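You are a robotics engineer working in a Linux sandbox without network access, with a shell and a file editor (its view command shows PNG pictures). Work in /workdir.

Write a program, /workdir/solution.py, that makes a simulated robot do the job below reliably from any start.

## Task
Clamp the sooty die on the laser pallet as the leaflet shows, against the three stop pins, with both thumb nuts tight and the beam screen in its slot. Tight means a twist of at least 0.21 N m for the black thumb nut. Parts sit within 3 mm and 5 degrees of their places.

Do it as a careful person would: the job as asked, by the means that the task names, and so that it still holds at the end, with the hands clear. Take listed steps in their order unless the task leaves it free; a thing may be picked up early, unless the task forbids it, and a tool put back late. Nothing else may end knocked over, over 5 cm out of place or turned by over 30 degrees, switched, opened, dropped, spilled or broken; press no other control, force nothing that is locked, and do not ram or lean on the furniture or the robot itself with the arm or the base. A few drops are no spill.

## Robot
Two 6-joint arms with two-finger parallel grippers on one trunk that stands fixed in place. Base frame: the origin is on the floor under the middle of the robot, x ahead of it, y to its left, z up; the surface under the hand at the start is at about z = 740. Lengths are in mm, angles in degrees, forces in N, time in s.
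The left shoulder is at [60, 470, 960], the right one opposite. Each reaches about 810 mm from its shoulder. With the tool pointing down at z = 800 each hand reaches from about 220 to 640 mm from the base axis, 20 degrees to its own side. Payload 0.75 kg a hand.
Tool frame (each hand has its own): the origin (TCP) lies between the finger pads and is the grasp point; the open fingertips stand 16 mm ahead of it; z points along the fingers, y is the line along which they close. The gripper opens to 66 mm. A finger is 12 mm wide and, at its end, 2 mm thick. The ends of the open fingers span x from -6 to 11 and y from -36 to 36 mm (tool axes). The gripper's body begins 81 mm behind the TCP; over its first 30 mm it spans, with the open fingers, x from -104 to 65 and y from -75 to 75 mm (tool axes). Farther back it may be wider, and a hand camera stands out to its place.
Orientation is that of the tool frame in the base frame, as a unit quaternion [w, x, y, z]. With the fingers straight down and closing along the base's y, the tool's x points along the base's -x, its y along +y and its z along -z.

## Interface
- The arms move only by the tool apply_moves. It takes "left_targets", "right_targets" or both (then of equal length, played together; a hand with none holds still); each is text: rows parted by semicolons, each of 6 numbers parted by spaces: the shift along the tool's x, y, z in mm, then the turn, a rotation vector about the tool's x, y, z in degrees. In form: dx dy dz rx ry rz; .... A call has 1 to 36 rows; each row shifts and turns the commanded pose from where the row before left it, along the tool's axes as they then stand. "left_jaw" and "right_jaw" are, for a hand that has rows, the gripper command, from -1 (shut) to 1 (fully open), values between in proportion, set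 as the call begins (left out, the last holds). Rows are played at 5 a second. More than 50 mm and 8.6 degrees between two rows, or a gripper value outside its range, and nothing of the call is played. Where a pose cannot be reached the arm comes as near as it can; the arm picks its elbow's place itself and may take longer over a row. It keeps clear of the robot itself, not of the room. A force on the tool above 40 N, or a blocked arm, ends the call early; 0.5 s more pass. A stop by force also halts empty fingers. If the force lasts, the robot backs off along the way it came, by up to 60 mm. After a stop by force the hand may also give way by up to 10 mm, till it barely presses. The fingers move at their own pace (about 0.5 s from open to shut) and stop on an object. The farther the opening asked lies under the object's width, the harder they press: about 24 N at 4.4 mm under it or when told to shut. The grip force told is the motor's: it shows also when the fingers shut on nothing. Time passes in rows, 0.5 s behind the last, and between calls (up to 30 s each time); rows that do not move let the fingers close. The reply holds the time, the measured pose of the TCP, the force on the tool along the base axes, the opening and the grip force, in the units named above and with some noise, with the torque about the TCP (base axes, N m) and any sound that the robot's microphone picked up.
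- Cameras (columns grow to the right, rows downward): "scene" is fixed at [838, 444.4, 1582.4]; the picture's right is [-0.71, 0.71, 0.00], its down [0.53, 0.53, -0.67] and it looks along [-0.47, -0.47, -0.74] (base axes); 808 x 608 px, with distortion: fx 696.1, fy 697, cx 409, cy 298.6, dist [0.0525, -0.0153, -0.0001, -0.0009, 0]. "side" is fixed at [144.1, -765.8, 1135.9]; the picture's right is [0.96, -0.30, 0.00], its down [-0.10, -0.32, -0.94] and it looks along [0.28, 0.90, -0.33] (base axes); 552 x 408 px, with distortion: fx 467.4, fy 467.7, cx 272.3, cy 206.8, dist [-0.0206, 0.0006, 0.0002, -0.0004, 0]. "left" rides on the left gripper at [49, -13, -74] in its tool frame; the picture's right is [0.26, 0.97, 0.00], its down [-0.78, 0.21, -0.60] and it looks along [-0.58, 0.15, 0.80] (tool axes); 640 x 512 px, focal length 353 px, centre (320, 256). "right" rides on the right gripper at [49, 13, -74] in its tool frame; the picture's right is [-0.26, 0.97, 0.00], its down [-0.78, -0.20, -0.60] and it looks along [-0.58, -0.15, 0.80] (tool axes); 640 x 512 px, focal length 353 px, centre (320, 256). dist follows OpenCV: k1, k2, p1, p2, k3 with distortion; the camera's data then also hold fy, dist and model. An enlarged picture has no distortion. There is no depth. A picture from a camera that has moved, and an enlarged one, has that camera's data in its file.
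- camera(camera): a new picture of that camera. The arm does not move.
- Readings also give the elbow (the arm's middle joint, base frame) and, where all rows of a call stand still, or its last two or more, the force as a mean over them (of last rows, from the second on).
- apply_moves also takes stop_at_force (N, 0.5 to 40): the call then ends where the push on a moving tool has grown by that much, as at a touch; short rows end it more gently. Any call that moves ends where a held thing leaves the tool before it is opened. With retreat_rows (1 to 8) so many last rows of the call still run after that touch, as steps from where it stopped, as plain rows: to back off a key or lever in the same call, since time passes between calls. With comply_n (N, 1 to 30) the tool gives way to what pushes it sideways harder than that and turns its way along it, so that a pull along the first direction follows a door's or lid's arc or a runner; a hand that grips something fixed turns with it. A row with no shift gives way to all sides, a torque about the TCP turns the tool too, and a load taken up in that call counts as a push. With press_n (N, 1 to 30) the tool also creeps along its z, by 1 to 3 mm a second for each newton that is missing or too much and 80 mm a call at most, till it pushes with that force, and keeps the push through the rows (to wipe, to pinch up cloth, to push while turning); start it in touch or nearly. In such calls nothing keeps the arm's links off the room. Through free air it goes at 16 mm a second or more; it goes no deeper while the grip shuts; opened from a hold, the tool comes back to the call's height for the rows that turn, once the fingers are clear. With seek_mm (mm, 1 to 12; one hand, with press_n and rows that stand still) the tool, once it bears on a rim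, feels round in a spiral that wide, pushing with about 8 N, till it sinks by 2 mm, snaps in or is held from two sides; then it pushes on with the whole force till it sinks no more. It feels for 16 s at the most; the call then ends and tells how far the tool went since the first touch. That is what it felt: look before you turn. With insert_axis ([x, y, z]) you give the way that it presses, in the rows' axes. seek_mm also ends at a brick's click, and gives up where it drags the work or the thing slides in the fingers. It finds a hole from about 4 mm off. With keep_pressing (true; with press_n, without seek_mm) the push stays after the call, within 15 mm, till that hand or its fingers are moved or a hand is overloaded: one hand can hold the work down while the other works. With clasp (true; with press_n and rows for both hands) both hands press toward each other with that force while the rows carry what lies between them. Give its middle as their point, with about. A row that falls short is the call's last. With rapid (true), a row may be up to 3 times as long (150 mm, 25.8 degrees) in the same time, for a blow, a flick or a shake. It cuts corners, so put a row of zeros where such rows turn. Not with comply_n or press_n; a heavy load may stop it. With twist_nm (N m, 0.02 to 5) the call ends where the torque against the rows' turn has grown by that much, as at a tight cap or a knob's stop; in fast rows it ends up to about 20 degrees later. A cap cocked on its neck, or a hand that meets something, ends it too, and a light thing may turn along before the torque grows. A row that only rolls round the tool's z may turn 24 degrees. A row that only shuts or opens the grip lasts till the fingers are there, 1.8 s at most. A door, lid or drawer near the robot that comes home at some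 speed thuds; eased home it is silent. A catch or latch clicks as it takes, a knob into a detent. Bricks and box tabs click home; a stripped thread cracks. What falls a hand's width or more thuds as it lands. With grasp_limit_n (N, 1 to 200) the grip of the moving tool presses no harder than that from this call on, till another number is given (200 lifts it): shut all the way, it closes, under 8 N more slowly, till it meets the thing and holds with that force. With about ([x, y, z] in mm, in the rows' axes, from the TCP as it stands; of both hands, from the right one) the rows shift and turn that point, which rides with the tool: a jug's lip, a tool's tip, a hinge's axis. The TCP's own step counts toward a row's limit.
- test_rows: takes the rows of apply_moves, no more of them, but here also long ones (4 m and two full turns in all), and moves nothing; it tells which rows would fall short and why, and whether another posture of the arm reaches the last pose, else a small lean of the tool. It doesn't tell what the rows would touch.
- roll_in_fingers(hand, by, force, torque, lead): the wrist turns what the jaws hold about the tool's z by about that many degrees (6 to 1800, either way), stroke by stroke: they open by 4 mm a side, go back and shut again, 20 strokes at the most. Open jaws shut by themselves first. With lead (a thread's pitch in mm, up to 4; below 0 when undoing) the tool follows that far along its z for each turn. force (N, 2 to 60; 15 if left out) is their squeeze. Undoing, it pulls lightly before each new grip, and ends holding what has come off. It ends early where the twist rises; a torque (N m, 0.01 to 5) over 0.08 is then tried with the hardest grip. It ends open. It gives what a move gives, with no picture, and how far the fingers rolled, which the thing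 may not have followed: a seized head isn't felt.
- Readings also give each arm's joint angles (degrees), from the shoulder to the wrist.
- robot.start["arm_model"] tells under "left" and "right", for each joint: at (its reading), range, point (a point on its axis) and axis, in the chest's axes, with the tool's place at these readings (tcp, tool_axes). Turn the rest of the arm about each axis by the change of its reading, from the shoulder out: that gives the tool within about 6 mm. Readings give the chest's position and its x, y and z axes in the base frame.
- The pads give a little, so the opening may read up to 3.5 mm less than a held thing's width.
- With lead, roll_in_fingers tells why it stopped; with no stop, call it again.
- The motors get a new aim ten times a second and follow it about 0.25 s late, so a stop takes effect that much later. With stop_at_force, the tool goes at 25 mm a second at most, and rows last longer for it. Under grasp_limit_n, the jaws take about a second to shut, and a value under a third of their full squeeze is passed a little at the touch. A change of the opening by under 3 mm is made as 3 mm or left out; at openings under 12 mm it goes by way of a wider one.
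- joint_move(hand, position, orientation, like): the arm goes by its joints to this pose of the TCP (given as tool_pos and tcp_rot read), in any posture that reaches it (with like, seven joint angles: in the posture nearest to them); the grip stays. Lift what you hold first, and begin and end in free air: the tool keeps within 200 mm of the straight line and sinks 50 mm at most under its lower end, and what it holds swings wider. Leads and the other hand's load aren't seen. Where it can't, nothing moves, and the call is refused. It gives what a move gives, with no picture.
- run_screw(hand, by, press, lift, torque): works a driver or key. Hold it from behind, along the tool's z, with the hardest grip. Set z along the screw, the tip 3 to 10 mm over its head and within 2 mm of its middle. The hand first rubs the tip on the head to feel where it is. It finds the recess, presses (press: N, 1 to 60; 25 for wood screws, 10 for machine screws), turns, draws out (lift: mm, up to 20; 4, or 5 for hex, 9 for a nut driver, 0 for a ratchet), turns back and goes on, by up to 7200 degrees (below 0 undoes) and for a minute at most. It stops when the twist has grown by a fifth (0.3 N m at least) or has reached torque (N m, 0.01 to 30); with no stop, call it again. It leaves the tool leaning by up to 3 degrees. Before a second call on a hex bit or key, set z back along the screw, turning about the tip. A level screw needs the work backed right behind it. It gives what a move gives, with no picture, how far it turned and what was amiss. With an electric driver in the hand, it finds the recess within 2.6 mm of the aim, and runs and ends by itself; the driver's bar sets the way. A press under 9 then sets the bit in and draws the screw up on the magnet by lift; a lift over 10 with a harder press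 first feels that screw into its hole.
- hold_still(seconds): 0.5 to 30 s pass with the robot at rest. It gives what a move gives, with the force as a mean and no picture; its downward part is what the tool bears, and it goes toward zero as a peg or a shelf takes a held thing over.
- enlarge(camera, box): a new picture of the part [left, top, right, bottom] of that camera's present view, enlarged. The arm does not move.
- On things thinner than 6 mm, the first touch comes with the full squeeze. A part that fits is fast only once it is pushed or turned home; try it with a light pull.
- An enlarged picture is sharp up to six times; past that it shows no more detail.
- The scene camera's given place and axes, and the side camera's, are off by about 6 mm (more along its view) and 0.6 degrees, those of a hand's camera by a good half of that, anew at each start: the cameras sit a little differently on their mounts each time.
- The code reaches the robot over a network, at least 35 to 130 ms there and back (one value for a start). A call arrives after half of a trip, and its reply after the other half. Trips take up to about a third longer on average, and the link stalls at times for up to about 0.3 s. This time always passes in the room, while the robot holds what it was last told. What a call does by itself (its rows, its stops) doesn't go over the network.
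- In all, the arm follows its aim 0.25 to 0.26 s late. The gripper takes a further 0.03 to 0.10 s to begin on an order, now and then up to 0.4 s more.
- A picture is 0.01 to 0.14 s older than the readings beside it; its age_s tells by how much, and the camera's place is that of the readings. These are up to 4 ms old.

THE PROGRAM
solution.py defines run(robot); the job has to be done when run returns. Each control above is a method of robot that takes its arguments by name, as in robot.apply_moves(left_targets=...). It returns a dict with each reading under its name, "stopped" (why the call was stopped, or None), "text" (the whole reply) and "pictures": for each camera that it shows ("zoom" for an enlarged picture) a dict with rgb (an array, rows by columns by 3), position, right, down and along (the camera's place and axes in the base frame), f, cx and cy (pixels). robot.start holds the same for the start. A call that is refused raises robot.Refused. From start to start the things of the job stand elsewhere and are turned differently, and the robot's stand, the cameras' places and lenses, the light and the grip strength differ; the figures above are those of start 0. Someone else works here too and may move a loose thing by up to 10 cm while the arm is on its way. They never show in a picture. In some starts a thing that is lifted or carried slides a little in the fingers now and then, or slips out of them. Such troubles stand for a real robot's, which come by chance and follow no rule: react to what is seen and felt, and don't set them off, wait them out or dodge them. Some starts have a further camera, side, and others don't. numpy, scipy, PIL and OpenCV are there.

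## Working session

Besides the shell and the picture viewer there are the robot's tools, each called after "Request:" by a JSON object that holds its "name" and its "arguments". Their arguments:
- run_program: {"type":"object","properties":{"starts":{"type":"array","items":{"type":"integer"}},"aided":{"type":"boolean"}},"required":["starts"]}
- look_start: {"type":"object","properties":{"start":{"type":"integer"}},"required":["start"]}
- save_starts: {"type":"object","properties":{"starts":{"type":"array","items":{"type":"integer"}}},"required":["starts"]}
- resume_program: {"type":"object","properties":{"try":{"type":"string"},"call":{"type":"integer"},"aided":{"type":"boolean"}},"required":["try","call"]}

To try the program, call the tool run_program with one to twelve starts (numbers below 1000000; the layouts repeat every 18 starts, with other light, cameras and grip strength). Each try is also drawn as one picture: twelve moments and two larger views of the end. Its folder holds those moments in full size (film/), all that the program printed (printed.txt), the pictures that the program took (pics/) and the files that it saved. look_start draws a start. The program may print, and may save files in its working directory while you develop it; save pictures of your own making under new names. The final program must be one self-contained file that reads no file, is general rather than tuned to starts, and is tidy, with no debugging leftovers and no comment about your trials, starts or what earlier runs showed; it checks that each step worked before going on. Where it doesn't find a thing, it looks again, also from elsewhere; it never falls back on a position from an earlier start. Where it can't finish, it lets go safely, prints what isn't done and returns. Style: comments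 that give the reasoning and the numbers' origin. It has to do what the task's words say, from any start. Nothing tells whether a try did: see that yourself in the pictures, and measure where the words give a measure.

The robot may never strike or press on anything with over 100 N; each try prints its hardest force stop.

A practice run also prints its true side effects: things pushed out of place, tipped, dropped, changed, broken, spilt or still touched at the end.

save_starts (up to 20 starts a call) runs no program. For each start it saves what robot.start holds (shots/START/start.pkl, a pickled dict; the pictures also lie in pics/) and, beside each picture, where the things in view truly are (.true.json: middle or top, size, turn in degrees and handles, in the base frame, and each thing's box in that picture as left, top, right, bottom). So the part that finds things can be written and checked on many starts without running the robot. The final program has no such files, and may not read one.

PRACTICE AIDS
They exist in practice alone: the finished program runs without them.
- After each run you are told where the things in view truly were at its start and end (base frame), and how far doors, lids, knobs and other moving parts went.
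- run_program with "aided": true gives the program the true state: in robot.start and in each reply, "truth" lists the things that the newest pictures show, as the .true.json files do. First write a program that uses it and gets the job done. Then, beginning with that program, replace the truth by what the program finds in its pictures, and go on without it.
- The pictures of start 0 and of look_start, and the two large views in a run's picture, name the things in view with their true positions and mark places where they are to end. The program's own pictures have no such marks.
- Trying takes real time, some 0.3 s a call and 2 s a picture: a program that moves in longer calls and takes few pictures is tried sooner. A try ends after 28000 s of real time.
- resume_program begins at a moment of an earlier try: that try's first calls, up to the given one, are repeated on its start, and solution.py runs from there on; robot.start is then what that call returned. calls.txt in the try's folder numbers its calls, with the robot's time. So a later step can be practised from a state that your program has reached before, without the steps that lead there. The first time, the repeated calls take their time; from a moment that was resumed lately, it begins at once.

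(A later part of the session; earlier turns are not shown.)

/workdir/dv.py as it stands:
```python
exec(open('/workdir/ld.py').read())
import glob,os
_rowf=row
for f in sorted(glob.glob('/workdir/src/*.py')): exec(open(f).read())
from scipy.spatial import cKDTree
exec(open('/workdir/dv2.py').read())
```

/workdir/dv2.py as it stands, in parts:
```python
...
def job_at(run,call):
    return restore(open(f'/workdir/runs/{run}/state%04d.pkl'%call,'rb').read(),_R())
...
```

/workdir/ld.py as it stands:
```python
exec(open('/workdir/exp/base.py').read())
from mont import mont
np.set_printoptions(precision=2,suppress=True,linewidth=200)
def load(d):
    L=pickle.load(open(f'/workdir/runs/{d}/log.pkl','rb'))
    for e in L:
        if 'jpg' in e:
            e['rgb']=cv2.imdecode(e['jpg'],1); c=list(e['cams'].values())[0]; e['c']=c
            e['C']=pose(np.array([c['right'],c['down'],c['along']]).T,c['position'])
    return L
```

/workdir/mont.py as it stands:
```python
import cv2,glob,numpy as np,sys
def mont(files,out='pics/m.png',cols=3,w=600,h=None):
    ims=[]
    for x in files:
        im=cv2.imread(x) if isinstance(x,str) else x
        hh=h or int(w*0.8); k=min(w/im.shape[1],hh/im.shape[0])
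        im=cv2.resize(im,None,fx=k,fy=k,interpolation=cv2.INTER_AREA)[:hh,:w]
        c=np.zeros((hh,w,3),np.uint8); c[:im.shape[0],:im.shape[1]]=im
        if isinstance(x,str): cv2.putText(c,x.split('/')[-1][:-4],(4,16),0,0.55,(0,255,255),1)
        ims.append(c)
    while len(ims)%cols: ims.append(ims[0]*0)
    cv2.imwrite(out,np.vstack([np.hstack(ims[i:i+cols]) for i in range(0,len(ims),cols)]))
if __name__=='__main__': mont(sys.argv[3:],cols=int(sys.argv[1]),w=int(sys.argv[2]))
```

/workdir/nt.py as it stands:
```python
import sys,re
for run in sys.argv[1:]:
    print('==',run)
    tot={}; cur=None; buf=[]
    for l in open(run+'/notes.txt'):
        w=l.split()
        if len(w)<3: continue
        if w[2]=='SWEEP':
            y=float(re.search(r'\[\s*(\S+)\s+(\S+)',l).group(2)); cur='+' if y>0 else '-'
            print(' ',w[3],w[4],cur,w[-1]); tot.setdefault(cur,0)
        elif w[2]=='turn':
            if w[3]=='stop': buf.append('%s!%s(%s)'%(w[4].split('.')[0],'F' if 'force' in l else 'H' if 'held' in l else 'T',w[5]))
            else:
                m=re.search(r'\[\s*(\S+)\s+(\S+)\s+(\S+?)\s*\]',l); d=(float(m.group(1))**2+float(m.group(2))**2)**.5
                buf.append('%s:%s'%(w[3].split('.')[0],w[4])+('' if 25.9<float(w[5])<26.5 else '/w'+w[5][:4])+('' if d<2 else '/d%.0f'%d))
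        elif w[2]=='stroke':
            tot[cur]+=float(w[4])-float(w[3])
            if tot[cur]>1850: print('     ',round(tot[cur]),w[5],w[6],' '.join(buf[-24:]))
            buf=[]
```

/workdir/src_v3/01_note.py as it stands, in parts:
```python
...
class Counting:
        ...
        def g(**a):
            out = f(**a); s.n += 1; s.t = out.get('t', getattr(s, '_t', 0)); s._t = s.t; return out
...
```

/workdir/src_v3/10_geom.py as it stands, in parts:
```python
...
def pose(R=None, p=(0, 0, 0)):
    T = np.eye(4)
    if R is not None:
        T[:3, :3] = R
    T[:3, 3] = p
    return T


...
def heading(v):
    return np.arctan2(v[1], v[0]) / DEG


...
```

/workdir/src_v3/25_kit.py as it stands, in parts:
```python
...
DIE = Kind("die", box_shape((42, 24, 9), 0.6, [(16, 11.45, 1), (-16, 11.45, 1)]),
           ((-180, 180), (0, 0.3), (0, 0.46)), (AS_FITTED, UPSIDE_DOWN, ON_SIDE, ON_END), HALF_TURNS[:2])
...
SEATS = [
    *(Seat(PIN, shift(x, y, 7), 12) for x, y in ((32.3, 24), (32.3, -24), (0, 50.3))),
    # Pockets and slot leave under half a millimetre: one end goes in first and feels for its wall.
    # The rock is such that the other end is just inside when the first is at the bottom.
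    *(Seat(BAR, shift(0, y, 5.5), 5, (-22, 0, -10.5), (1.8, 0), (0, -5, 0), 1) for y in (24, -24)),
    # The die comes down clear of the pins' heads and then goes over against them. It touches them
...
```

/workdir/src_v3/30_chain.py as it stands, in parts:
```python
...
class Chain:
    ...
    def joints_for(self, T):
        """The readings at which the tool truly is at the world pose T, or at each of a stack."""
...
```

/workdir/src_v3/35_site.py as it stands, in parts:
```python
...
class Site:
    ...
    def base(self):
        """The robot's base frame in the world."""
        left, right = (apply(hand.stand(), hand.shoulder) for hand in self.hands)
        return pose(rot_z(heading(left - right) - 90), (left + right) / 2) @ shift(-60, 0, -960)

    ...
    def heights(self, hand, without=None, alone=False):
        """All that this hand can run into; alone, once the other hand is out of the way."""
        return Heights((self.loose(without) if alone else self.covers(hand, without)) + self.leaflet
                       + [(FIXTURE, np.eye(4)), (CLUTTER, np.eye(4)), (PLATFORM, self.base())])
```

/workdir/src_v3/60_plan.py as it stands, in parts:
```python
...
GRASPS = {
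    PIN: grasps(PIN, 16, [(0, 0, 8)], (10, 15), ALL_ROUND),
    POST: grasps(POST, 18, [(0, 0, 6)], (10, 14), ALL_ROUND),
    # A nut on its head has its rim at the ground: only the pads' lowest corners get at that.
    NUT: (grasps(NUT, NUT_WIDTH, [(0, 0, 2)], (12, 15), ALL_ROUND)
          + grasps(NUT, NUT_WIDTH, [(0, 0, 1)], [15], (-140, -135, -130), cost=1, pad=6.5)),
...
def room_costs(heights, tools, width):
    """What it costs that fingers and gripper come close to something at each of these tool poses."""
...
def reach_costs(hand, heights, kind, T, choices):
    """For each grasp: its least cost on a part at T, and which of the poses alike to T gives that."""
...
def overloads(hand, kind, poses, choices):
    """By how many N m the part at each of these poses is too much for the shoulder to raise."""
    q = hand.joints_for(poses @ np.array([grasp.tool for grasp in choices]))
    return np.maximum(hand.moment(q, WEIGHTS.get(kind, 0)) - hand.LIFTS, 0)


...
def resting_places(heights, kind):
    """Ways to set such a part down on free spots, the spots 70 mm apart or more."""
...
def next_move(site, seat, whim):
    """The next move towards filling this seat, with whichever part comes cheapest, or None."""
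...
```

```bash
cd /workdir; awk '$1>=1035 && $1<=1110' runs/018_start32/notes.txt | grep -v -E " fit " | cut -c1-200; echo; awk '$1>=1240 && $1<=1300' runs/018_start33/notes.txt | grep -v -E " fit " | cut -c1-200; ls runs/018_start32 | head -80
```

```text
 1042  127 calibrate left 0.93 227 [-0.1  -0.22 -0.15 -0.03  0.05  0.03] [0.35 0.34 0.32 0.1  0.1  0.09]
 1045  128 measure strap clamp 0.95 225 [0.17 0.18 0.87 0.64 1.   0.17] [  0.18 -72.47  40.87]
 1045  128 snap 63 strap clamp
 1045  128 PLACED strap clamp the strap clamp at (0, -72) on the pallet [0.17 0.18 0.87 0.64 1.   0.17]
 1045  128 CHECKPOINT 427 730.10
 1047  129 MOVE left thumb nut 0.00 the thumb nut at (0, 70) on the pallet [-141.96   46.11  -12.5 ] [ 53.46  25.71 115.19  -2.29  39.07  52.58] [37.23 28.75 90.86 -2.31 60.37 36.37]
 1054  130 calibrate left 0.96 561 [-0.54 -0.2   1.11 -0.07 -0.15 -0.05] [0.58 0.64 0.44 0.11 0.11 0.1 ]
 1057  131 measure thumb nut 0.68 377 [ 0.38  0.03  0.33 -0.02 -0.02  0.  ] [-141.58   46.14  -12.17]
 1057  131 snap 64 thumb nut
 1061  132 settle left [-1.04  0.02 -1.39] 0.13 [-0.08 -0.16 -0.1  -0.11  0.16 -0.04]
 1066  134 measure thumb nut 0.76 432 [-0.09 -0.    0.25 -0.03  0.01  0.  ] [-141.67   46.14  -12.25]
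 1066  134 snap 65 thumb nut
 1066  134 settle left [-1.11  1.18 -1.07] 0.24 [ 0.   -0.07 -0.19 -0.08  0.04 -0.01]
 1067  134 settle left [ 0.29 -0.54  0.1 ] 0.21 [-0.07 -0.03  0.09  0.14 -0.    0.  ]
 1068  134 shut 28.10 [ 2.19 -2.26  0.06]
 1072  134 TROUBLE the left arm was stopped: stopped in row 4 (left hand): the held thing left the tool; the commanded pose is now the measured one
 1081  134 calibrate left 0.89 454 [ 0.64 -0.24  1.42 -0.13 -0.18  0.04] [0.51 0.52 0.45 0.11 0.11 0.1 ]
 1081  134 LOOK left [-140.88   44.7     0.  ] ['thumb nut']
 1081  134 snap 66 wide
 1085  136 candidate thumb nut 0.77 0.75 432 [-142.25   51.68  -11.95] [-0.  0.  1.]
 1085  136 snap 67 cand
 1087  137 MOVE left thumb nut 0.39 the thumb nut at (0, 70) on the pallet [-64.96 155.92 -12.5 ] [ 32.33  23.56 119.31  -2.29  37.1   31.43] [37.24 28.7  90.93 -2.3  60.36 36.36]
 1094  137 calibrate left 0.91 675 [ 0.29 -0.03  0.21 -0.01 -0.14 -0.  ] [0.48 0.48 0.42 0.1  0.11 0.1 ]
 1097  138 measure thumb nut 0.72 400 [-0.13  0.08  0.54 -0.15  0.1   0.  ] [-65.09 156.   -11.96]
 1097  138 snap 68 thumb nut
 1099  139 settle left [-1.39  0.1  -0.01] 0.13 [-0.05  0.13 -0.24 -0.14  0.05  0.12]
 1104  140 measure thumb nut 0.77 437 [ 0.11 -0.01  0.47  0.09  0.06 -0.  ] [-64.98 155.99 -12.03]
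 1104  140 snap 69 thumb nut
 1104  140 settle left [-0.64  0.03 -0.72] 0.13 [-0.05 -0.1  -0.04 -0.01  0.02 -0.09]
 1105  140 shut 28.10 [-0.33  0.13 -0.1 ]

 1241  156 calibrate right 0.95 329 [-0.27 -0.1   0.42  0.06 -0.07 -0.12] [0.41 0.34 0.4  0.1  0.12 0.12]
 1243  157 measure strap clamp 0.89 253 [ 0.42 -0.61  0.02  0.43 -0.15  0.22] [ -0.61 -72.72  40.02]
 1243  157 snap 74 strap clamp
 1243  157 PLACED strap clamp the strap clamp at (0, -72) on the pallet [ 0.42 -0.61  0.02  0.43 -0.15  0.22]
 1243  157 CHECKPOINT 498 862.90
 1244  157 MOVE left thumb nut 0.22 the thumb nut at (0, 70) on the pallet [-113.9   139.12  -12.5 ] [ 40.28  37.52  92.78 -12.67  57.99 -53.04] [ 30.96  48.73  55.01   7.93  75.48 108.38]
 1256  158 calibrate left 0.95 575 [ 0.29  0.93 -0.93  0.78 -0.17  0.21] [0.7  0.68 0.43 0.11 0.11 0.11]
 1258  159 measure thumb nut 0.82 432 [-0.55  0.15  1.44  0.54  0.26 -0.  ] [-114.45  139.27  -11.06]
 1258  159 snap 75 thumb nut
 1260  159 settle left [ 0.66  0.89 -1.91] 0.22 [ 0.12 -0.3   0.1   0.08  0.05 -0.1 ]
 1264  160 measure thumb nut 0.71 385 [ 0.3  -0.25  1.13  0.64  0.31  0.  ] [-114.15  139.02  -11.37]
 1264  160 snap 76 thumb nut
 1264  160 settle left [-1.03 -1.17 -0.62] 0.18 [-0.18 -0.16  0.16 -0.09 -0.18 -0.07]
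 1266  160 settle left [-0.25  0.22 -0.22] 0.16 [ 0.01  0.07 -0.19  0.01  0.2   0.13]
 1267  160 shut 26.20 [-2.36  1.97  0.12]
 1271  160 TROUBLE the left arm was stopped: stopped in row 8 (left hand): the held thing left the tool; the commanded pose is now the measured one
 1281  161 calibrate left 0.92 489 [-0.54  0.5   1.13 -0.01 -0.07  0.04] [0.57 0.53 0.46 0.11 0.11 0.1 ]
 1281  161 LOOK left [-107.25  133.28    0.  ] ['thumb nut']
 1281  161 snap 77 wide
 1284  162 candidate thumb nut 0.76 0.76 436 [-120.89  139.36  -11.67] [ 0. -0.  1.]
 1284  162 snap 78 cand
 1285  163 MOVE left thumb nut 0.68 the thumb nut at (0, 70) on the pallet [-130.85   17.28  -12.5 ] [ 52.07  49.01  69.86 -11.42  69.52 -53.66] [ 30.98  48.61  55.23   7.95  75.34 108.38]
 1292  163 calibrate left 1.00 268 [ 0.63 -0.95 -0.8   0.04 -0.08  0.  ] [0.51 0.5  0.42 0.11 0.11 0.1 ]
 1294  164 measure thumb nut 0.80 420 [-0.77 -0.06  1.73  0.46  0.1   0.  ] [-131.62   17.23  -10.77]
 1294  164 snap 79 thumb nut
 1296  164 settle left [-0.14  0.34 -0.06] 0.15 [ 0.05  0.16 -0.31 -0.08  0.28  0.05]
calls.txt
film
film.png
notes.txt
pics
printed.txt
s001_wide.jpg
s002_cand.jpg
s003_cand.jpg
s004_wide.jpg
s005_cand.jpg
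s006_cand.jpg
s007_cand.jpg
s008_cand.jpg
s009_wide.jpg
s010_cand.jpg
s011_cand.jpg
s012_cand.jpg
s013_wide.jpg
s014_cand.jpg
s015_cand.jpg
s016_wide.jpg
s017_cand.jpg
s018_wide.jpg
s019_cand.jpg
s020_stop_pin.jpg
s021_stop_pin.jpg
s022_stop_pin.jpg
s023_stop_pin.jpg
s024_stop_pin.jpg
s025_stop_pin.jpg
s026_stop_pin.jpg
s027_stop_pin.jpg
s028_stop_pin.jpg
s029_stop_pin.jpg
s030_stop_pin.jpg
s031_stop_pin.jpg
s032_rest_bar.jpg
s033_rest_bar.jpg
s034_rest_bar.jpg
s035_rest_bar.jpg
s036_rest_bar.jpg
s037_rest_bar.jpg
s038_rest_bar.jpg
s039_rest_bar.jpg
s040_die.jpg
s041_die.jpg
s042_die.jpg
s043_die.jpg
s044_die.jpg
s045_die.jpg
s046_die.jpg
s047_die.jpg
s048_heel_post.jpg
s049_heel_post.jpg
s050_heel_post.jpg
s051_heel_post.jpg
s052_heel_post.jpg
s053_heel_post.jpg
s054_heel_post.jpg
s055_heel_post.jpg
s056_strap_clamp.jpg
s057_strap_clamp.jpg
s058_strap_clamp.jpg
s059_strap_clamp.jpg
s060_strap_clamp.jpg
s061_strap_clamp.jpg
s062_strap_clamp.jpg
s063_strap_clamp.jpg
s064_thumb_nut.jpg
s065_thumb_nut.jpg
s066_wide.jpg
s067_cand.jpg
s068_thumb_nut.jpg
s069_thumb_nut.jpg
s070_thumb_nut.jpg
s071_thumb_nut.jpg
s072_thumb_nut.jpg
s073_thumb_nut.jpg
s074_thumb_nut.jpg
```

```bash
cd /workdir; awk '$1>=900 && $1<=1000' runs/018_start24/notes.txt | cut -c1-200; ls runs/018_start24 | sed -n 55,80p
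```

```text
  905  109 calibrate left 0.98 230 [-0.11  0.09 -0.05 -0.03 -0.03 -0.06] [0.22 0.22 0.25 0.08 0.09 0.09]
  906  110 fit heel post 0.84 323 [-0.43  0.12  0.71  0.17 -0.07  0.  ] [-0.26 99.64 15.21]
  907  110 fit heel post 0.83 322 [-0.47  0.1   0.87  0.18 -0.09  0.  ] [-0.26 99.59 15.37]
  907  110 measure heel post 0.84 323 [-0.43  0.12  0.71  0.17 -0.07  0.  ] [-0.26 99.64 15.21]
  907  110 snap 56 heel post
  907  110 PLACED heel post the heel post at (0, 100) on the pallet [-0.26 -0.36  0.71  0.12  0.14  0.  ]
  907  110 CHECKPOINT 344 637.90
  908  111 MOVE left heel post 2.02 the heel post at (0, -100) on the pallet [-28.61 346.14  -5.5 ] [  -1.08   40.38   90.14   14.53   76.   -152.92] [ 44.33  58.61  49.27  23.01  55.13 -61.26]
  919  111 calibrate left 0.95 610 [ 0.2   0.37  0.63 -0.02 -0.   -0.04] [0.6  0.6  0.49 0.12 0.12 0.11]
  922  112 fit heel post 0.93 468 [-0.33 -0.52  0.08  0.03  0.18  0.  ] [-28.95 345.62  -5.42]
  922  113 fit heel post 0.93 470 [-0.33 -0.51  0.08  0.03  0.19  0.  ] [-28.95 345.62  -5.42]
  922  113 measure heel post 0.93 468 [-0.33 -0.52  0.08  0.03  0.18  0.  ] [-28.95 345.62  -5.42]
  922  113 snap 57 heel post
  925  113 settle left [0.19 0.51 0.58] 0.32 [-0.    0.22 -0.16  0.13  0.21  0.07]
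  929  114 fit heel post 0.92 408 [0.11 0.13 0.16 0.07 0.11 0.  ] [-28.83 345.75  -5.34]
  930  114 fit heel post 0.92 407 [ 0.12  0.14  0.17  0.07  0.11 -0.  ] [-28.83 345.76  -5.33]
  930  114 measure heel post 0.92 408 [0.11 0.13 0.16 0.07 0.11 0.  ] [-28.83 345.75  -5.34]
  930  114 snap 58 heel post
  930  114 settle left [-0.67 -0.64 -0.4 ] 0.35 [-0.   -0.05 -0.09 -0.17 -0.01  0.36]
  931  114 shut 16.80 [ 1.26 -0.21 -0.17]
  942  114 calibrate left 0.85 222 [ 0.13  0.07  0.11 -0.18  0.15 -0.05] [0.52 0.55 0.46 0.11 0.11 0.11]
  944  115 fit heel post 0.29 19 [-0.1   0.71  0.02  0.47  0.09 -0.03] [   1.55 -102.8    52.41]
  944  115 fit heel post 0.43 19 [ 4.2   0.6   3.96  0.32 -3.2   0.01] [   1.41 -107.05   56.41]
  945  115 fit heel post 0.36 25 [ 0.67  0.46 -1.96  1.33  9.71  0.03] [   1.32 -103.6    50.44]
  945  115 measure heel post 0.36 25 [ 0.67  0.46 -1.96  1.33  9.71  0.03] [   1.32 -103.6    50.44]
  945  115 snap 59 heel post
  945  115 TROUBLE the heel post is not seen in the fingers
  961  116 calibrate right 0.94 581 [ 0.14  0.64 -0.56  0.09  0.05  0.04] [0.83 0.79 0.51 0.12 0.12 0.11]
  961  116 LOOK right [   0.89 -102.59    0.  ] ['heel post']
  961  116 snap 60 wide
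  972  120 candidate heel post 1 0.00 0 [   0.  -100.    14.5] [0. 0. 1.]
  974  121 candidate heel post 0.34 0.00 0 [  84.16 -151.78   -5.5 ] [-0. -0. -1.]
  978  122 candidate heel post 0.33 0.00 0 [ 74.14 -19.36 -23.  ] [-0.22 -0.97 -0.  ]
  980  122 candidate heel post 0.32 0.00 0 [ 67.87 -92.69 -23.  ] [-0.11 -0.99  0.  ]
  982  122 candidate heel post 0.32 0.22 95 [ -43.49 -113.5     9.01] [ 1. -0.  0.]
  985  123 candidate heel post 0.31 0.00 0 [  86.78 -139.99  -23.  ] [ 0.11 -0.99  0.  ]
  990  123 calibrate right 0.96 335 [0.11 0.12 0.71 0.08 0.08 0.17] [0.57 0.54 0.51 0.12 0.12 0.11]
  990  123 LOOK right [  85.89 -102.59    0.  ] ['heel post']
  990  123 snap 61 wide
  998  126 candidate heel post 0.35 0.00 0 [  71.41 -142.22  -23.  ] [ 0.11 -0.99  0.  ]
s049_die.jpg
s050_die.jpg
s051_die.jpg
s052_die.jpg
s053_heel_post.jpg
s054_heel_post.jpg
s055_heel_post.jpg
s056_heel_post.jpg
s057_heel_post.jpg
s058_heel_post.jpg
s059_heel_post.jpg
s060_wide.jpg
s061_wide.jpg
s062_cand.jpg
s063_wide.jpg
s064_wide.jpg
s065_wide.jpg
s066_cand.jpg
s067_wide.jpg
s068_cand.jpg
s069_wide.jpg
s070_wide.jpg
s071_wide.jpg
s072_wide.jpg
s073_wide.jpg
s074_wide.jpg
```

```bash
cd /workdir; python mont.py 3 520 runs/018_start24/s058* runs/018_start24/s059* runs/018_start24/s060* runs/018_start21/s051* runs/018_start21/s052* runs/018_start21/s053*; awk '$1>=878 && $1<=1000' runs/018_start21/notes.txt | grep -v " fit " | cut -c1-160 | head -40; grep -n -A12 "^ *37[0-9]" runs/018_start24/calls.txt | cut -c1-150 | head -5
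```

```text
  878  106 TROUBLE the left arm was stopped: stopped in row 2 (left hand): the held thing left the tool; the commanded pose is now the measured one
  889  106 calibrate left 0.88 888 [ 0.32 -0.06  0.46 -0.07 -0.18  0.04] [0.51 0.5  0.44 0.11 0.11 0.1 ]
  889  106 LOOK left [ 0.35 99.73  0.  ] ['heel post']
  889  106 snap 53 wide
  897  110 candidate heel post 1 0.07 31 [  1.78 105.1   15.81] [0.03 0.11 0.99]
  900  110 candidate heel post 0.44 0.22 96 [-47.08 112.62   9.06] [-1.   -0.   -0.01]
  902  111 candidate heel post 0.41 0.19 76 [  9.69 172.49   5.9 ] [-0.02  0.01 -1.  ]
  904  112 candidate heel post 0.40 0.92 382 [ 32.67 116.05   9.32] [ 0.99 -0.17  0.  ]
  904  112 snap 54 cand
  905  113 MOVE left heel post 0.34 the heel post at (0, 100) on the pallet [ -3.16 378.25  -5.5 ] [ -4.11  20.27 123.81  18.01  31.11 121.95] [31.74 34.57 90.9
  916  113 calibrate left 0.93 197 [-0.14  0.88  0.25  0.24 -0.16  0.06] [0.55 0.59 0.49 0.15 0.12 0.11]
  919  114 measure heel post 0.93 379 [-0.03 -0.7  -0.16  0.12  0.06  0.  ] [ -3.19 377.55  -5.66]
  919  114 snap 55 heel post
  922  114 settle left [ 0.57  0.13 -0.85] 0.22 [ 0.06 -0.23  0.13 -0.14  0.04 -0.02]
  926  115 measure heel post 0.86 375 [-0.17  0.26  0.08  0.16  0.05  0.  ] [ -3.36 377.81  -5.42]
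  926  115 snap 56 heel post
  926  115 settle left [-0.05  0.08 -0.14] 0.43 [-0.12  0.06 -0.15  0.34  0.31 -0.07]
  928  115 shut 16.70 [ 0.42 -0.1  -0.22]
  938  116 calibrate left 0.88 191 [-0.09 -0.07 -0.44  0.   -0.07  0.07] [0.46 0.46 0.41 0.11 0.11 0.1 ]
  941  118 measure heel post 0.78 316 [-0.32 -0.38 -0.13  0.04 -0.06  0.03] [  0.73 101.14  45.93]
  941  118 snap 57 heel post
  945  118 settle left [0.17 0.78 0.64] 0.10 [ 0.1   0.08  0.   -0.01 -0.15  0.17]
  946  118 settle left [0.66 0.58 0.56] 0.10 [ 0.07  0.04  0.06  0.09 -0.08 -0.07]
  948  118 settle left [0.65 0.48 0.38] 0.25 [ 0.01  0.07 -0.02  0.19  0.06 -0.27]
  950  118 settle left [-0.52 -0.26  0.45] 0.18 [-0.05  0.08 -0.05 -0.03 -0.04 -0.21]
  951  118 down 13.00 [ 1.46 -0.7  13.99] [0.  0.1 2.1]
  952  118 down 11.00 [-0.21  0.33 11.37] [-0.7  0.4  1.9]
  953  118 down 9.00 [ 0.48 -0.46 10.39] [-2.   0.6  2. ]
  954  118 down 6.50 [-0.07 -0.31  8.07] [ 1.6 -0.7  1.3]
  955  118 down 4.00 [ 0.08 -0.22  4.38] [ 1.  -2.5  2.3]
  956  118 down 1.50 [-0.5   0.32  2.08] [-2.3  0.6  0.9]
  958  118 down -1.00 [-0.31  0.13  0.68] [-2.4  2.   3.4]
  959  118 down -3.50 [-0.21  0.13  0.58] [-6.   4.4  8.1]
  968  118 calibrate left 0.89 202 [ 0.05 -0.03  0.07 -0.    0.01  0.07] [0.2  0.2  0.23 0.07 0.09 0.09]
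  971  119 measure heel post 0.89 325 [ 0.05 -0.18  0.6   0.15  0.    0.  ] [ 0.18 99.95 15.1 ]
  971  119 snap 58 heel post
  971  119 PLACED heel post the heel post at (0, 100) on the pallet [ 0.18 -0.05  0.6   0.07  0.13  0.  ]
  971  119 CHECKPOINT 364 680.80
  979  123 MOVE left heel post 11.89 the heel post at (-124, 260) on the pallet [ 32.67 116.05   9.05] [32.3  39.57 82.2   3.85 59.43 20.56] [ 27.77  14.51 135.
  986  124 calibrate left 0.84 552 [ 0.21  0.39 -0.46  0.32 -0.14  0.05] [0.54 0.54 0.41 0.11 0.11 0.1 ]
370:370 695.6 s camera
371:371 698.6 s enlarge
372:372 699.2 s enlarge
373:373 706.1 s apply_moves
374:374 707.1 s joint_move
```

View /workdir/pics/m.png

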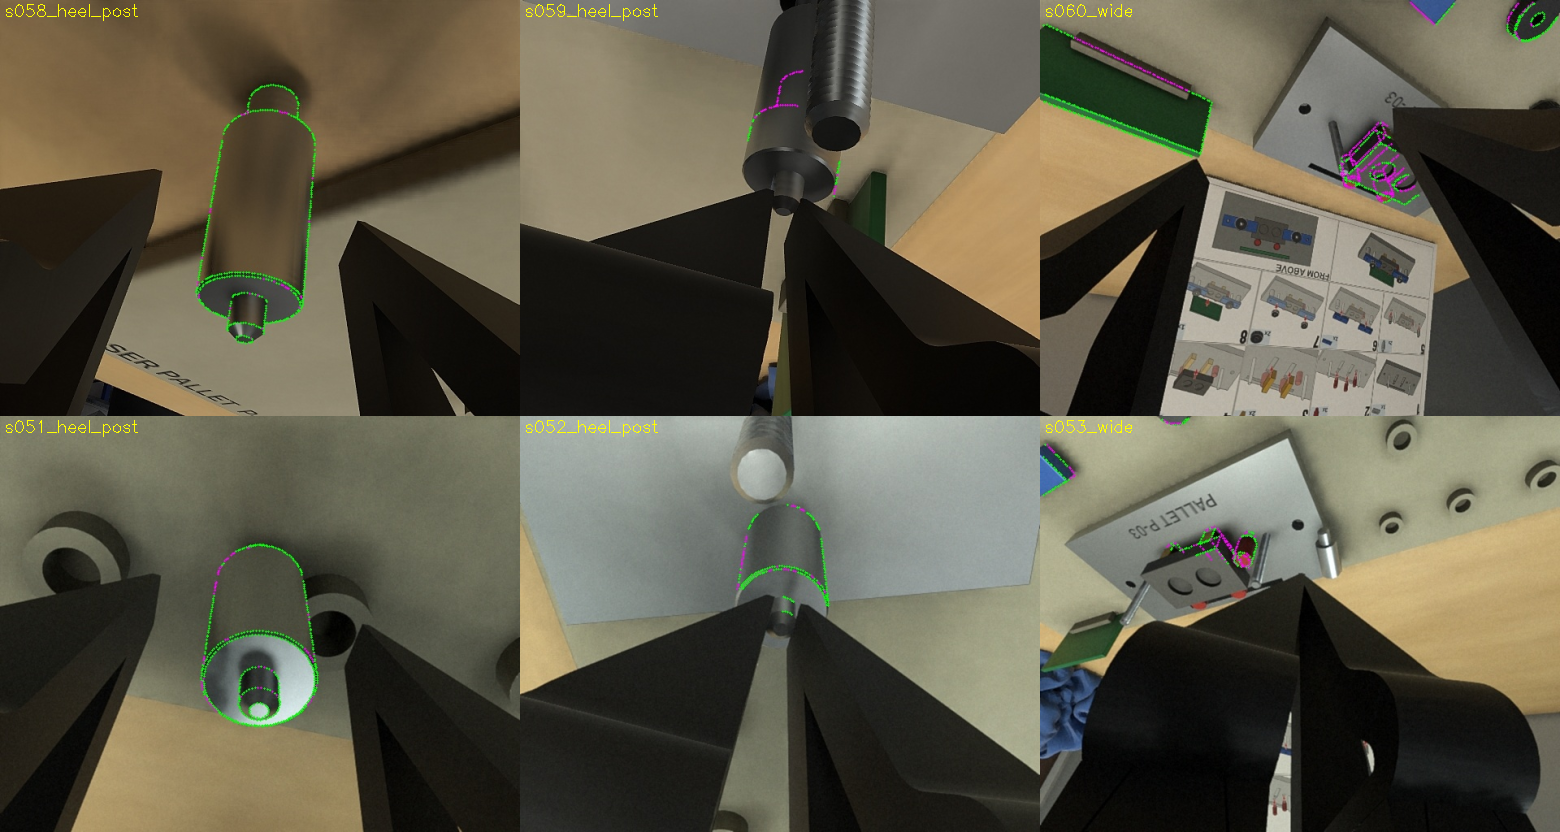

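```bash
cd /workdir; cat > t54.py <<'EOF'
exec(open('dv.py').read())
import sys
run=sys.argv[1]
cps=[int(l.split()[3]) for l in open(f'runs/{run}/notes.txt') if ' CHECKPOINT ' in l]
job=job_at(run,cps[5]); site=job.site; seat=SEATS[5]
part=[p for p in site.parts if p.kind is DIE][0]; ch=GRASPS[DIE]
print('die',part.pose[:3,3],heading(part.pose[:3,0]),part.pose[2,2],'base',site.base()[:3,3],heading(site.base()[:3,0]))
print([(p.kind.name,p.pose[:3,3].round()) for p in site.parts if not p.seat])
H=site.heights(site.hands[0],part,True)
own=np.array([g.cost for g in ch])
for hand in site.hands:
    c,p=reach_costs(hand,H,DIE,part.pose,ch); o=overloads(hand,DIE,p,ch)
    print(hand.side,'take',(c+own).round(1)[:12],o.round(1)[:12])
    c,p=reach_costs(hand,H,DIE,seat.pose,ch); o=overloads(hand,DIE,p,ch)
    print(hand.side,'seat',(c+own).round(1)[:12],o.round(1)[:12])
    for k in range(6): print('   ',[ (float(room_costs(H,np.array([seat.pose@A@ch[k].tool]),48)[0].round(1)), hand.joints_for(seat.pose@A@ch[k].tool).round()) for A in DIE.turns])
for T in resting_places(H,DIE):
    if abs(T[2,2])<0.9: continue
    out=[]
    for hand in site.hands:
        c,p=reach_costs(hand,H,DIE,T,ch); o=overloads(hand,DIE,p,ch)
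        k=np.argmin(c+o); out.append((float(round(c[k],1)),float(round(o[k],1)),int(k)))
    if np.isfinite(out[0][0]+out[1][0]): print(T[:3,3].round(),round(heading(T[:3,0])),T[2,2].round(),out)
m=next_move(site,seat,0); print(m and (m.hand.side,m.part.kind.name,m.cost,str(m.seat)))
EOF
python t54.py 018_start30; grep -E "MOVE|die" runs/018_start30/notes.txt | tail -12 | cut -c1-200;  grep -E "MOVE.*die" runs/016_start12/notes.txt | cut -c1-220
```

```text
== 018_start30
  346   56 candidate die 0.53 0.33 161 [ 52.03 492.67 -23.02] [-0.01  0.   -1.  ]
  356   58 candidate die 0.45 0.31 162 [-25.55 488.53 -23.23] [ 0. -0. -1.]
  360   59 candidate die 0.41 0.20 85 [ 89.55 466.28  -8.4 ] [0. 1. 0.]
  366   59 LOOK left (80, 420) ['die']
  384   66 candidate die 0.52 0.58 273 [136.51 508.48 -20.76] [ 0.28 -0.24 -0.93]
  387   67 MOVE left stop pin 2.85 the stop pin at (32, 24) on the pallet [-11.35 144.75  -1.  ] [ 39.48  53.54  58.67 -20.25  74.71 105.79] [39.39 61.72 40.73  0.22 60.22 -1.24]
  456   73 MOVE left stop pin 4.43 the stop pin at (32, -24) on the pallet [ 38.54 284.93  -1.  ] [   6.45   57.29   53.1    27.26   85.45 -120.57] [44.77 62.41 41.4  -9.82 50.2  18.97]
  532   83 MOVE left stop pin 13.12 the stop pin at (-112, 210) on the pallet [115.66 228.51 -23.98] [21.4  58.91 53.11 -7.52 51.62 20.39] [ 24.94  29.77 109.54  30.97  38.47 -89.95]
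  591   90 MOVE left stop pin 5.29 the stop pin at (0, 50) on the pallet [-112.83  210.46  -11.87] [ 46.17  52.34  72.6  -25.86  88.43 -35.25] [  25.64   52.57   71.23   62.8    52.78 -104.85]
  684   98 MOVE left rest bar 1.46 the rest bar at (0, 24) on the pallet [-87.8  333.9  -16.54] [ 15.26  23.5  119.51   5.9   28.54  72.44] [ 46.88  56.99  50.87 -16.54  61.97  53.19]
  745  103 MOVE left rest bar 4.51 the rest bar at (0, -24) on the pallet [-10.14 208.98  -9.13] [  12.89   45.41   80.14   35.87   61.9  -103.29] [ 52.64  62.47  42.33 -27.22  61.65  62.89]
  852  115 GIVE UP no hand can bring the die at (1, 1) on the pallet
  867   92 MOVE right die 10.39 the die at (-201, -60) on the pallet [ -27.48 -279.4   -11.18] [  27.8    42.01   82.74   -2.03   56.3  -117.79] [ 59.54  48.26  72.91  -1.91  60.11 -30.59]
  928   97 MOVE left die 4.68 the die at (0, 0) on the pallet [-199.57  -59.26  -23.18] [ 55.29  44.91  86.07  36.23  30.93 -64.34] [ 35.34  60.26  44.19  28.04  62.57 -66.04]
 1023  107 MOVE left die 13.06 the die at (0, 0) on the pallet [ 1.06  3.44 25.07] [ 35.09  60.08  44.58  28.22  62.57 -66.53] [ 35.38  60.41  43.93  28.02  62.63 -65.89]Traceback (most recent call last):
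  File "/workdir/t54.py", line 1, in <module>
    exec(open('dv.py').read())
    ~~~~^^^^^^^^^^^^^^^^^^^^^^
  File "<string>", line 1, in <module>
  File "<string>", line 1, in <module>
  File "<string>", line 2, in <module>
    from ._kdtree import *
    from ._ckdtree import cKDTree, cKDTreeNode  # type: ignore[import-not-found]
    ^^^^^^^^^^^^^^^^^^^^^^^^^^^^^^^^^^^^^^^^^^
  File "scipy/spatial/_ckdtree.pyx", line 11, in init scipy.spatial._ckdtree
    from ._base import *
    from ._sputils import (asmatrix, check_reshape_kwargs, check_shape,
                           get_sum_dtype, isdense, isscalarlike, _todata,
                           matrix, validateaxis, getdtype, is_pydata_spmatrix)
    from scipy._lib._util import np_long, np_ulong
    from scipy._lib._array_api import (Array, array_namespace, is_lazy_array,
                                       is_numpy, is_marray, xp_result_device,
                                       xp_size, xp_result_type)
    from scipy._lib.array_api_compat import (
    ...<11 lines>...
    )
    from numpy import *  # noqa: F403  # pyright: ignore[reportWildcardImportFromLibrary]
    ^^^^^^^^^^^^^^^^^^^
  File "<frozen importlib._bootstrap>", line 1418, in _handle_fromlist
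  File "<frozen importlib._bootstrap>", line 1420, in _handle_fromlist
    import numpy.testing as testing
    from ._private import extbuild
    import pathlib
    from ._local import *
    import ntpath
  File "<frozen importlib._bootstrap>", line 1360, in _find_and_load
  File "<frozen importlib._bootstrap>", line 1331, in _find_and_load_unlocked
  File "<frozen importlib._bootstrap>", line 935, in _load_unlocked
  File "<frozen importlib._bootstrap>", line 1176, in exec_module
  File "<frozen ntpath>", line 172, in <module>
  File "/workdir/nt.py", line 5, in <module>
    for l in open(run+'/notes.txt'):
             ~~~~^^^^^^^^^^^^^^^^^^
FileNotFoundError: [Errno 2] No such file or directory: '018_start30/notes.txt'
```

```bash
cd /workdir; tail -42 runs/018_start35/notes.txt | grep -v " fit " | cut -c1-200; echo; tail -12 runs/018_start26/notes.txt | cut -c1-200; tail -5 runs/018_start35/calls.txt
```

```text
 2461  196 measure beam screen 0.98 248 [0.25 0.21 0.12 0.01 0.15 0.1 ] [  48.06 -228.4    15.01]
 2461  196 snap 117 beam screen
 2463  196 settle right [1.1  0.05 0.34] 0.14 [ 0.08 -0.08  0.21 -0.1  -0.04  0.17]
 2466  197 measure beam screen 0.98 245 [ 0.31  0.11  0.11  0.04  0.18 -0.07] [  47.96 -228.09   15.01]
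 2466  197 snap 118 beam screen
 2466  197 settle right [ 0.54 -0.15 -1.55] 0.22 [-0.06 -0.2   0.02  0.24  0.27 -0.16]
 2468  197 settle right [-0.05  0.45  0.58] 0.07 [-0.05  0.04  0.07 -0.   -0.12 -0.  ]
 2470  197 shut 5.30 [-0.57 -0.45 -0.26]
 2478  197 calibrate right 0.96 68 [-0.05 -0.19 -0.26 -0.05  0.11 -0.16] [0.48 0.49 0.44 0.11 0.11 0.1 ]
 2485  198 calibrate left 0.92 124 [-0.28 -1.33 -0.1  -0.42  0.16 -0.35] [0.51 0.55 0.5  0.12 0.11 0.11]
 2487  198 measure beam screen 0.94 238 [-0.3  -0.49  1.   -1.41 -0.09  0.29] [52.37  0.35 55.15]
 2487  198 snap 119 beam screen
 2489  199 measure beam screen 0.94 152 [ 0.    0.16  0.   -0.12  0.    0.1 ] [52.21  0.85 56.22]
 2489  199 snap 120 beam screen
 2493  199 settle right [-0.01 -1.57 -5.54] 0.46 [ 0.06 -0.62  0.22  0.11 -0.05  0.06]
 2496  199 settle right [-0.54 -1.49 -5.37] 0.46 [ 0.07 -0.5  -0.01 -0.    0.05  0.01]
 2498  199 settle right [ 0.8  -0.67 -1.88] 0.26 [ 0.04 -0.07 -0.22  0.09  0.3  -0.19]
 2500  199 settle right [-0.06  0.74  1.37] 0.15 [-0.04  0.09  0.07 -0.02 -0.04  0.03]
 2502  199 settle right [-0.38  0.26  0.22] 0.12 [-0.08  0.05 -0.04  0.1   0.01 -0.02]
 2503  199 down 14.00 [-0.97 -3.08 13.07] [-8.  -8.3  0. ]
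 2504  199 down 12.00 [-0.18 -3.37 13.03] [ 7.2  7.7 -1.1]
 2506  199 down 10.00 [-0.22 -3.71  8.61] [-4.9 -5.2 -0.5]
 2508  199 down 7.50 [-0.72 -4.56  6.01] [ 8.2  6.4 -2.1]
 2509  199 down 7.50 [ 0.07 -2.64  6.68] [-11.3  -9.4  -1. ]
 2511  199 down 7.50 [-0.03 -0.04  6.63] [-12.3 -11.8  -1.3]
 2512  199 down 5.00 [-0.04 -0.04  5.44] [-9.5 -9.6 -0.7]
 2514  199 down 2.50 [ 1.44 -0.15  2.59] [ 0.7 -1.3  4.8]
 2516  199 down 0.00 [ 1.06 -1.51 -0.64] [5.5 3.4 7.4]
 2519  199 down -2.50 [ 1.32 -1.51 -0.93] [-13.4 -15.2   1.8]
 2536  199 calibrate left 0.96 137 [-0.32 -0.65 -0.23 -0.31  0.25 -0.18] [0.25 0.28 0.28 0.1  0.1  0.1 ]
 2538  200 measure beam screen 0.98 262 [ 0.55 -0.02 -0.19 -0.15 -0.38  0.7 ] [52.02  0.55 21.81]
 2538  200 snap 121 beam screen
 2538  200 PLACED beam screen the beam screen at (52, 0) on the pallet [ 0.55 -0.02 -0.19 -0.15 -0.38  0.7 ]
 2539  200 GIVE UP the left hand finds no free way
 2539  201 TROUBLE the left hand finds no free way

 2823  192 down 7.50 [-0.18 -0.55  5.77] [-2.7  1.7 -3. ]
 2825  192 down 5.00 [-0.18 -0.65  5.77] [-4.2  5.6  2.9]
 2827  192 down 2.50 [-0.56 -0.32  2.41] [-6.9  7.   1.8]
 2829  192 down 0.00 [0.99 0.99 0.81] [ 3.9 -0.1 13.3]
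 2832  192 down -2.50 [0.91 0.9  0.84] [-3.4  5.2  9. ]
 2844  192 calibrate right 0.97 158 [-0.66  0.7   1.05  0.24  0.52  0.71] [0.3  0.34 0.37 0.12 0.11 0.09]
 2846  193 fit beam screen 0.97 313 [ 0.04  0.    0.45  0.81 -0.25  0.33] [52.    0.04 22.45]
 2847  194 fit beam screen 0.97 313 [ 0.08  0.    0.39  1.01 -0.28  0.38] [52.    0.08 22.39]
 2847  194 measure beam screen 0.97 313 [ 0.04  0.    0.45  0.81 -0.25  0.33] [52.    0.04 22.45]
 2847  194 snap 129 beam screen
 2847  194 PLACED beam screen the beam screen at (52, 0) on the pallet [ 0.04  0.    0.45  0.81 -0.25  0.33]
 2847  194 GIVE UP the right hand finds no free way
933 1787.7 s enlarge
934 1794.6 s apply_moves
935 1795.4 s joint_move
936 1801.3 s apply_moves
937 1802.1 s joint_move
```

```bash
cd /workdir; mv nt.py nuts.py; rm -rf __pycache__; grep -E "LOOK|candidate die" runs/018_start30/notes.txt | cut -c1-150; ls runs/018_start30 | head -60 | tr '\n' ' '; cat src/50_find.py
```

```text
  117   17 LOOK left (-130, 50) ['thumb nut']
  128   19 LOOK left (-90, 190) ['stop pin', 'rest bar', 'heel post']
  157   24 LOOK left (-50, 330) ['stop pin', 'rest bar', 'heel post']
  191   31 LOOK right (-100, -130) ['strap clamp', 'beam screen', 'die']
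  208   33 LOOK right (-10, -250) ['strap clamp', 'beam screen', 'die']
  218   35 LOOK right (-100, -250) ['strap clamp', 'die']
  230   36 LOOK right (-100, -130) ['die']
  240   37 LOOK right (-10, -250) ['die']
  245   38 candidate die 1 0.24 143 [ 1.17  0.58 26.39] [ 0.03 -0.04  1.  ]
  253   39 LOOK right (-100, -250) ['die']
  264   40 candidate die 1 0.30 175 [ 1.89  1.31 25.41] [ 0.03 -0.04  1.  ]
  277   41 LOOK left (-160, 420) ['die']
  301   46 candidate die 0.53 0.31 146 [-27.73 488.71 -23.28] [ 0. -0. -1.]
  315   49 candidate die 0.46 0.31 159 [-112.    488.43  -23.29] [ 0. -0. -1.]
  319   49 candidate die 0.40 0.17 75 [  2.62 466.45  -8.41] [0. 1. 0.]
  321   50 candidate die 0.40 0.24 111 [-61.93 477.53  -8.12] [0.   1.   0.01]
  326   50 LOOK left (-40, 420) ['die']
  346   56 candidate die 0.53 0.33 161 [ 52.03 492.67 -23.02] [-0.01  0.   -1.  ]
  356   58 candidate die 0.45 0.31 162 [-25.55 488.53 -23.23] [ 0. -0. -1.]
  360   59 candidate die 0.41 0.20 85 [ 89.55 466.28  -8.4 ] [0. 1. 0.]
  366   59 LOOK left (80, 420) ['die']
  384   66 candidate die 0.52 0.58 273 [136.51 508.48 -20.76] [ 0.28 -0.24 -0.93]
calls.txt film film.png notes.txt pics printed.txt s001_wide.jpg s002_cand.jpg s003_cand.jpg s004_wide.jpg s005_cand.jpg s006_cand.jpg s007_cand.jpg s008_wide.jpg s009_cand.jpg s010_cand.jpg s011_cand.jpg s012_cand.jpg s013_wide.jpg s014_cand.jpg s015_wide.jpg s016_cand.jpg s017_wide.jpg s018_cand.jpg s019_wide.jpg s020_wide.jpg s021_wide.jpg s022_cand.jpg s023_wide.jpg s024_cand.jpg s025_cand.jpg s026_wide.jpg s027_cand.jpg s028_cand.jpg s029_wide.jpg s030_cand.jpg s031_stop_pin.jpg s032_stop_pin.jpg s033_stop_pin.jpg s034_stop_pin.jpg s035_stop_pin.jpg s036_stop_pin.jpg s037_stop_pin.jpg s038_stop_pin.jpg s039_stop_pin.jpg s040_stop_pin.jpg s041_stop_pin.jpg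 s042_stop_pin.jpg s043_stop_pin.jpg s044_stop_pin.jpg s045_stop_pin.jpg s046_stop_pin.jpg s047_stop_pin.jpg s048_rest_bar.jpg s049_rest_bar.jpg s050_rest_bar.jpg s051_rest_bar.jpg s052_rest_bar.jpg s053_rest_bar.jpg s054_rest_bar.jpg # ---------------------------------------------------------------------------
# Finding things: colours and edges in a wide picture suggest where a part may
# be, and an enlarged picture of that place decides.
# ---------------------------------------------------------------------------

def find_leaflet(views):
    """The leaflet's pose, from its outline in all these pictures, or None."""
    turns = [rot_z(a) for a in range(-24, 25, 3)]
    places = grid(np.arange(85, 230, 5), np.arange(-240, 241, 6), [TABLE_TOP])
    scores = sum(scan(view, LEAFLET, turns, places, 3, 50) for view in views)
    fit = max((fit_edges(views, LEAFLET, T, (6, 6, 1, 0.3, 1, 3), [(FIXTURE, np.eye(4))], reaches=(10, 6, 3, 2))
               for _, T in best_poses(scores, turns, places, 12, 5)), key=lambda fit: fit.count)
    return fit.pose if fit.share > 0.7 and fit.count > 250 else None


def coloured(view, kind):
    """The pixels that have this kind's colour."""
    values = wrap(view.hsv[..., 0]), view.hsv[..., 1], view.hsv[..., 2]
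    return np.all([(low <= v) & (v <= high) for v, (low, high) in zip(values, kind.colour)], 0)


def suggest(view, kind, around, radius):
    """The likeliest places of such a part within radius of a point: (score, poses), the best first."""
    mask = coloured(view, kind) & view.clear
    step, blur = (3, 2) if kind.half.max() < 30 else (4, 3)
    pixels = grid(np.arange(0, view.size[0], step), np.arange(0, view.size[1], step))[:, :2].astype(int)
    # A part's middle lies well inside its colour, and there are edges round about.
    inside = cv2.blur(mask.astype(np.float32), (9, 9)) > 0.6
    edged = cv2.blur(view.edges(blur).max(0), (int(3.5 * kind.half.max()),) * 2) > 30
    pixels = pixels[(inside & edged)[pixels[:, 1], pixels[:, 0]]]
    pixels = pixels[norm((view.on_level(pixels, 0) - around)[:, :2]) < radius]
    rated = []
    for rest in kind.rests if len(pixels) else ():
        height = kind.foot(rest)
        places = view.on_level(pixels, BOARD_TOP + height)
        places = view.on_level(pixels, (TABLE_TOP if rest is LEANING else ground(places)[:, None]) + height)
        turns = kind.headings(rest, step / kind.half.max() / DEG)
        for score, T in best_poses(scan(view, kind.shape, turns, places, blur), turns, places, 8, 6):
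            body = view.cover([(kind.shape, T)]) & view.clear
            rated.append((score * min(1.3 * mask[body].sum() / max(body.sum(), 1), 1), T))
    groups = []
    for score, T in sorted(rated, key=lambda item: -item[0]):
        group = next((g for g in groups if norm(g[1][0][:3, 3] - T[:3, 3]) < kind.half.max()), None)
        if group is None:
            groups.append((score, [T]))
        elif score > 0.65 * group[0]:
            group[1].append(T)
    return groups


def variants(view, kind, T):
    """Poses that a wide picture can't tell from T: turned over, or on the next level along the sight."""
    eye, found = view.camera[:3, 3], []
    for turn in (AS_FITTED, rot_z(180), rot_x(180), rot_y(180)):
        R = T[:3, :3] @ turn
        for level in (0, RIBS[0, 2], BOARD_TOP, TABLE_TOP):
            p = eye + (T[:3, 3] - eye) * (level + kind.foot(R) - eye[2]) / (T[2, 3] - eye[2])
            feet = apply(pose(R, p), kind.corners)
            new = all(max(kind.difference(pose(R, p), other)) > 1 for other in found)
            if new and level in ground(np.vstack([p, feet[feet[:, 2] < level + 3]])):
                found.append(pose(R, p))
    return found


def in_full_view(view, kind, T):
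    """Whether next to none of the part is cut off by the picture's border or the fingers."""
    return view.sees(apply(T, kind.skin)).mean() > 0.9


def confirm(view, zoom, kind, poses, others):
    """The pose, of these and their variants, that fits the enlarged picture best."""
    fits = []
    for T in (variant for T in poses[:4] for variant in variants(view, kind, T)):
        doubt, upright = ((4, 4, 0.6, 1, 1, 8) if is_level(T[:3, :3]) else (4, 4, 4, 6, 6, 8)), pose(None, T[:3, 3])
        near = fit_edges([view], kind.shape, T, doubt, others, upright, (4, 2)).pose
        fits.append(fit_edges([zoom], kind.shape, near, doubt, others, upright, (10, 5, 2), T))
    best = max(fits, key=lambda fit: fit.merit, default=Fit(poses[0]))
    if 0.25 < best.share < 0.7:
        # Half a match: the part may lean on something, or be turned otherwise than it seemed.
        starts = [fit.pose for fit in sorted(fits, key=lambda fit: -fit.share)[:2]] + poses[:3]
        freer = max((locate([zoom], kind.shape, T, (3, 3, 4, 10, 10, 10), others, pose(None, T[:3, 3]), 2)
                     for T in starts), key=lambda fit: fit.merit)
        if freer.share > best.share + 0.2:
            return freer
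    return best
```

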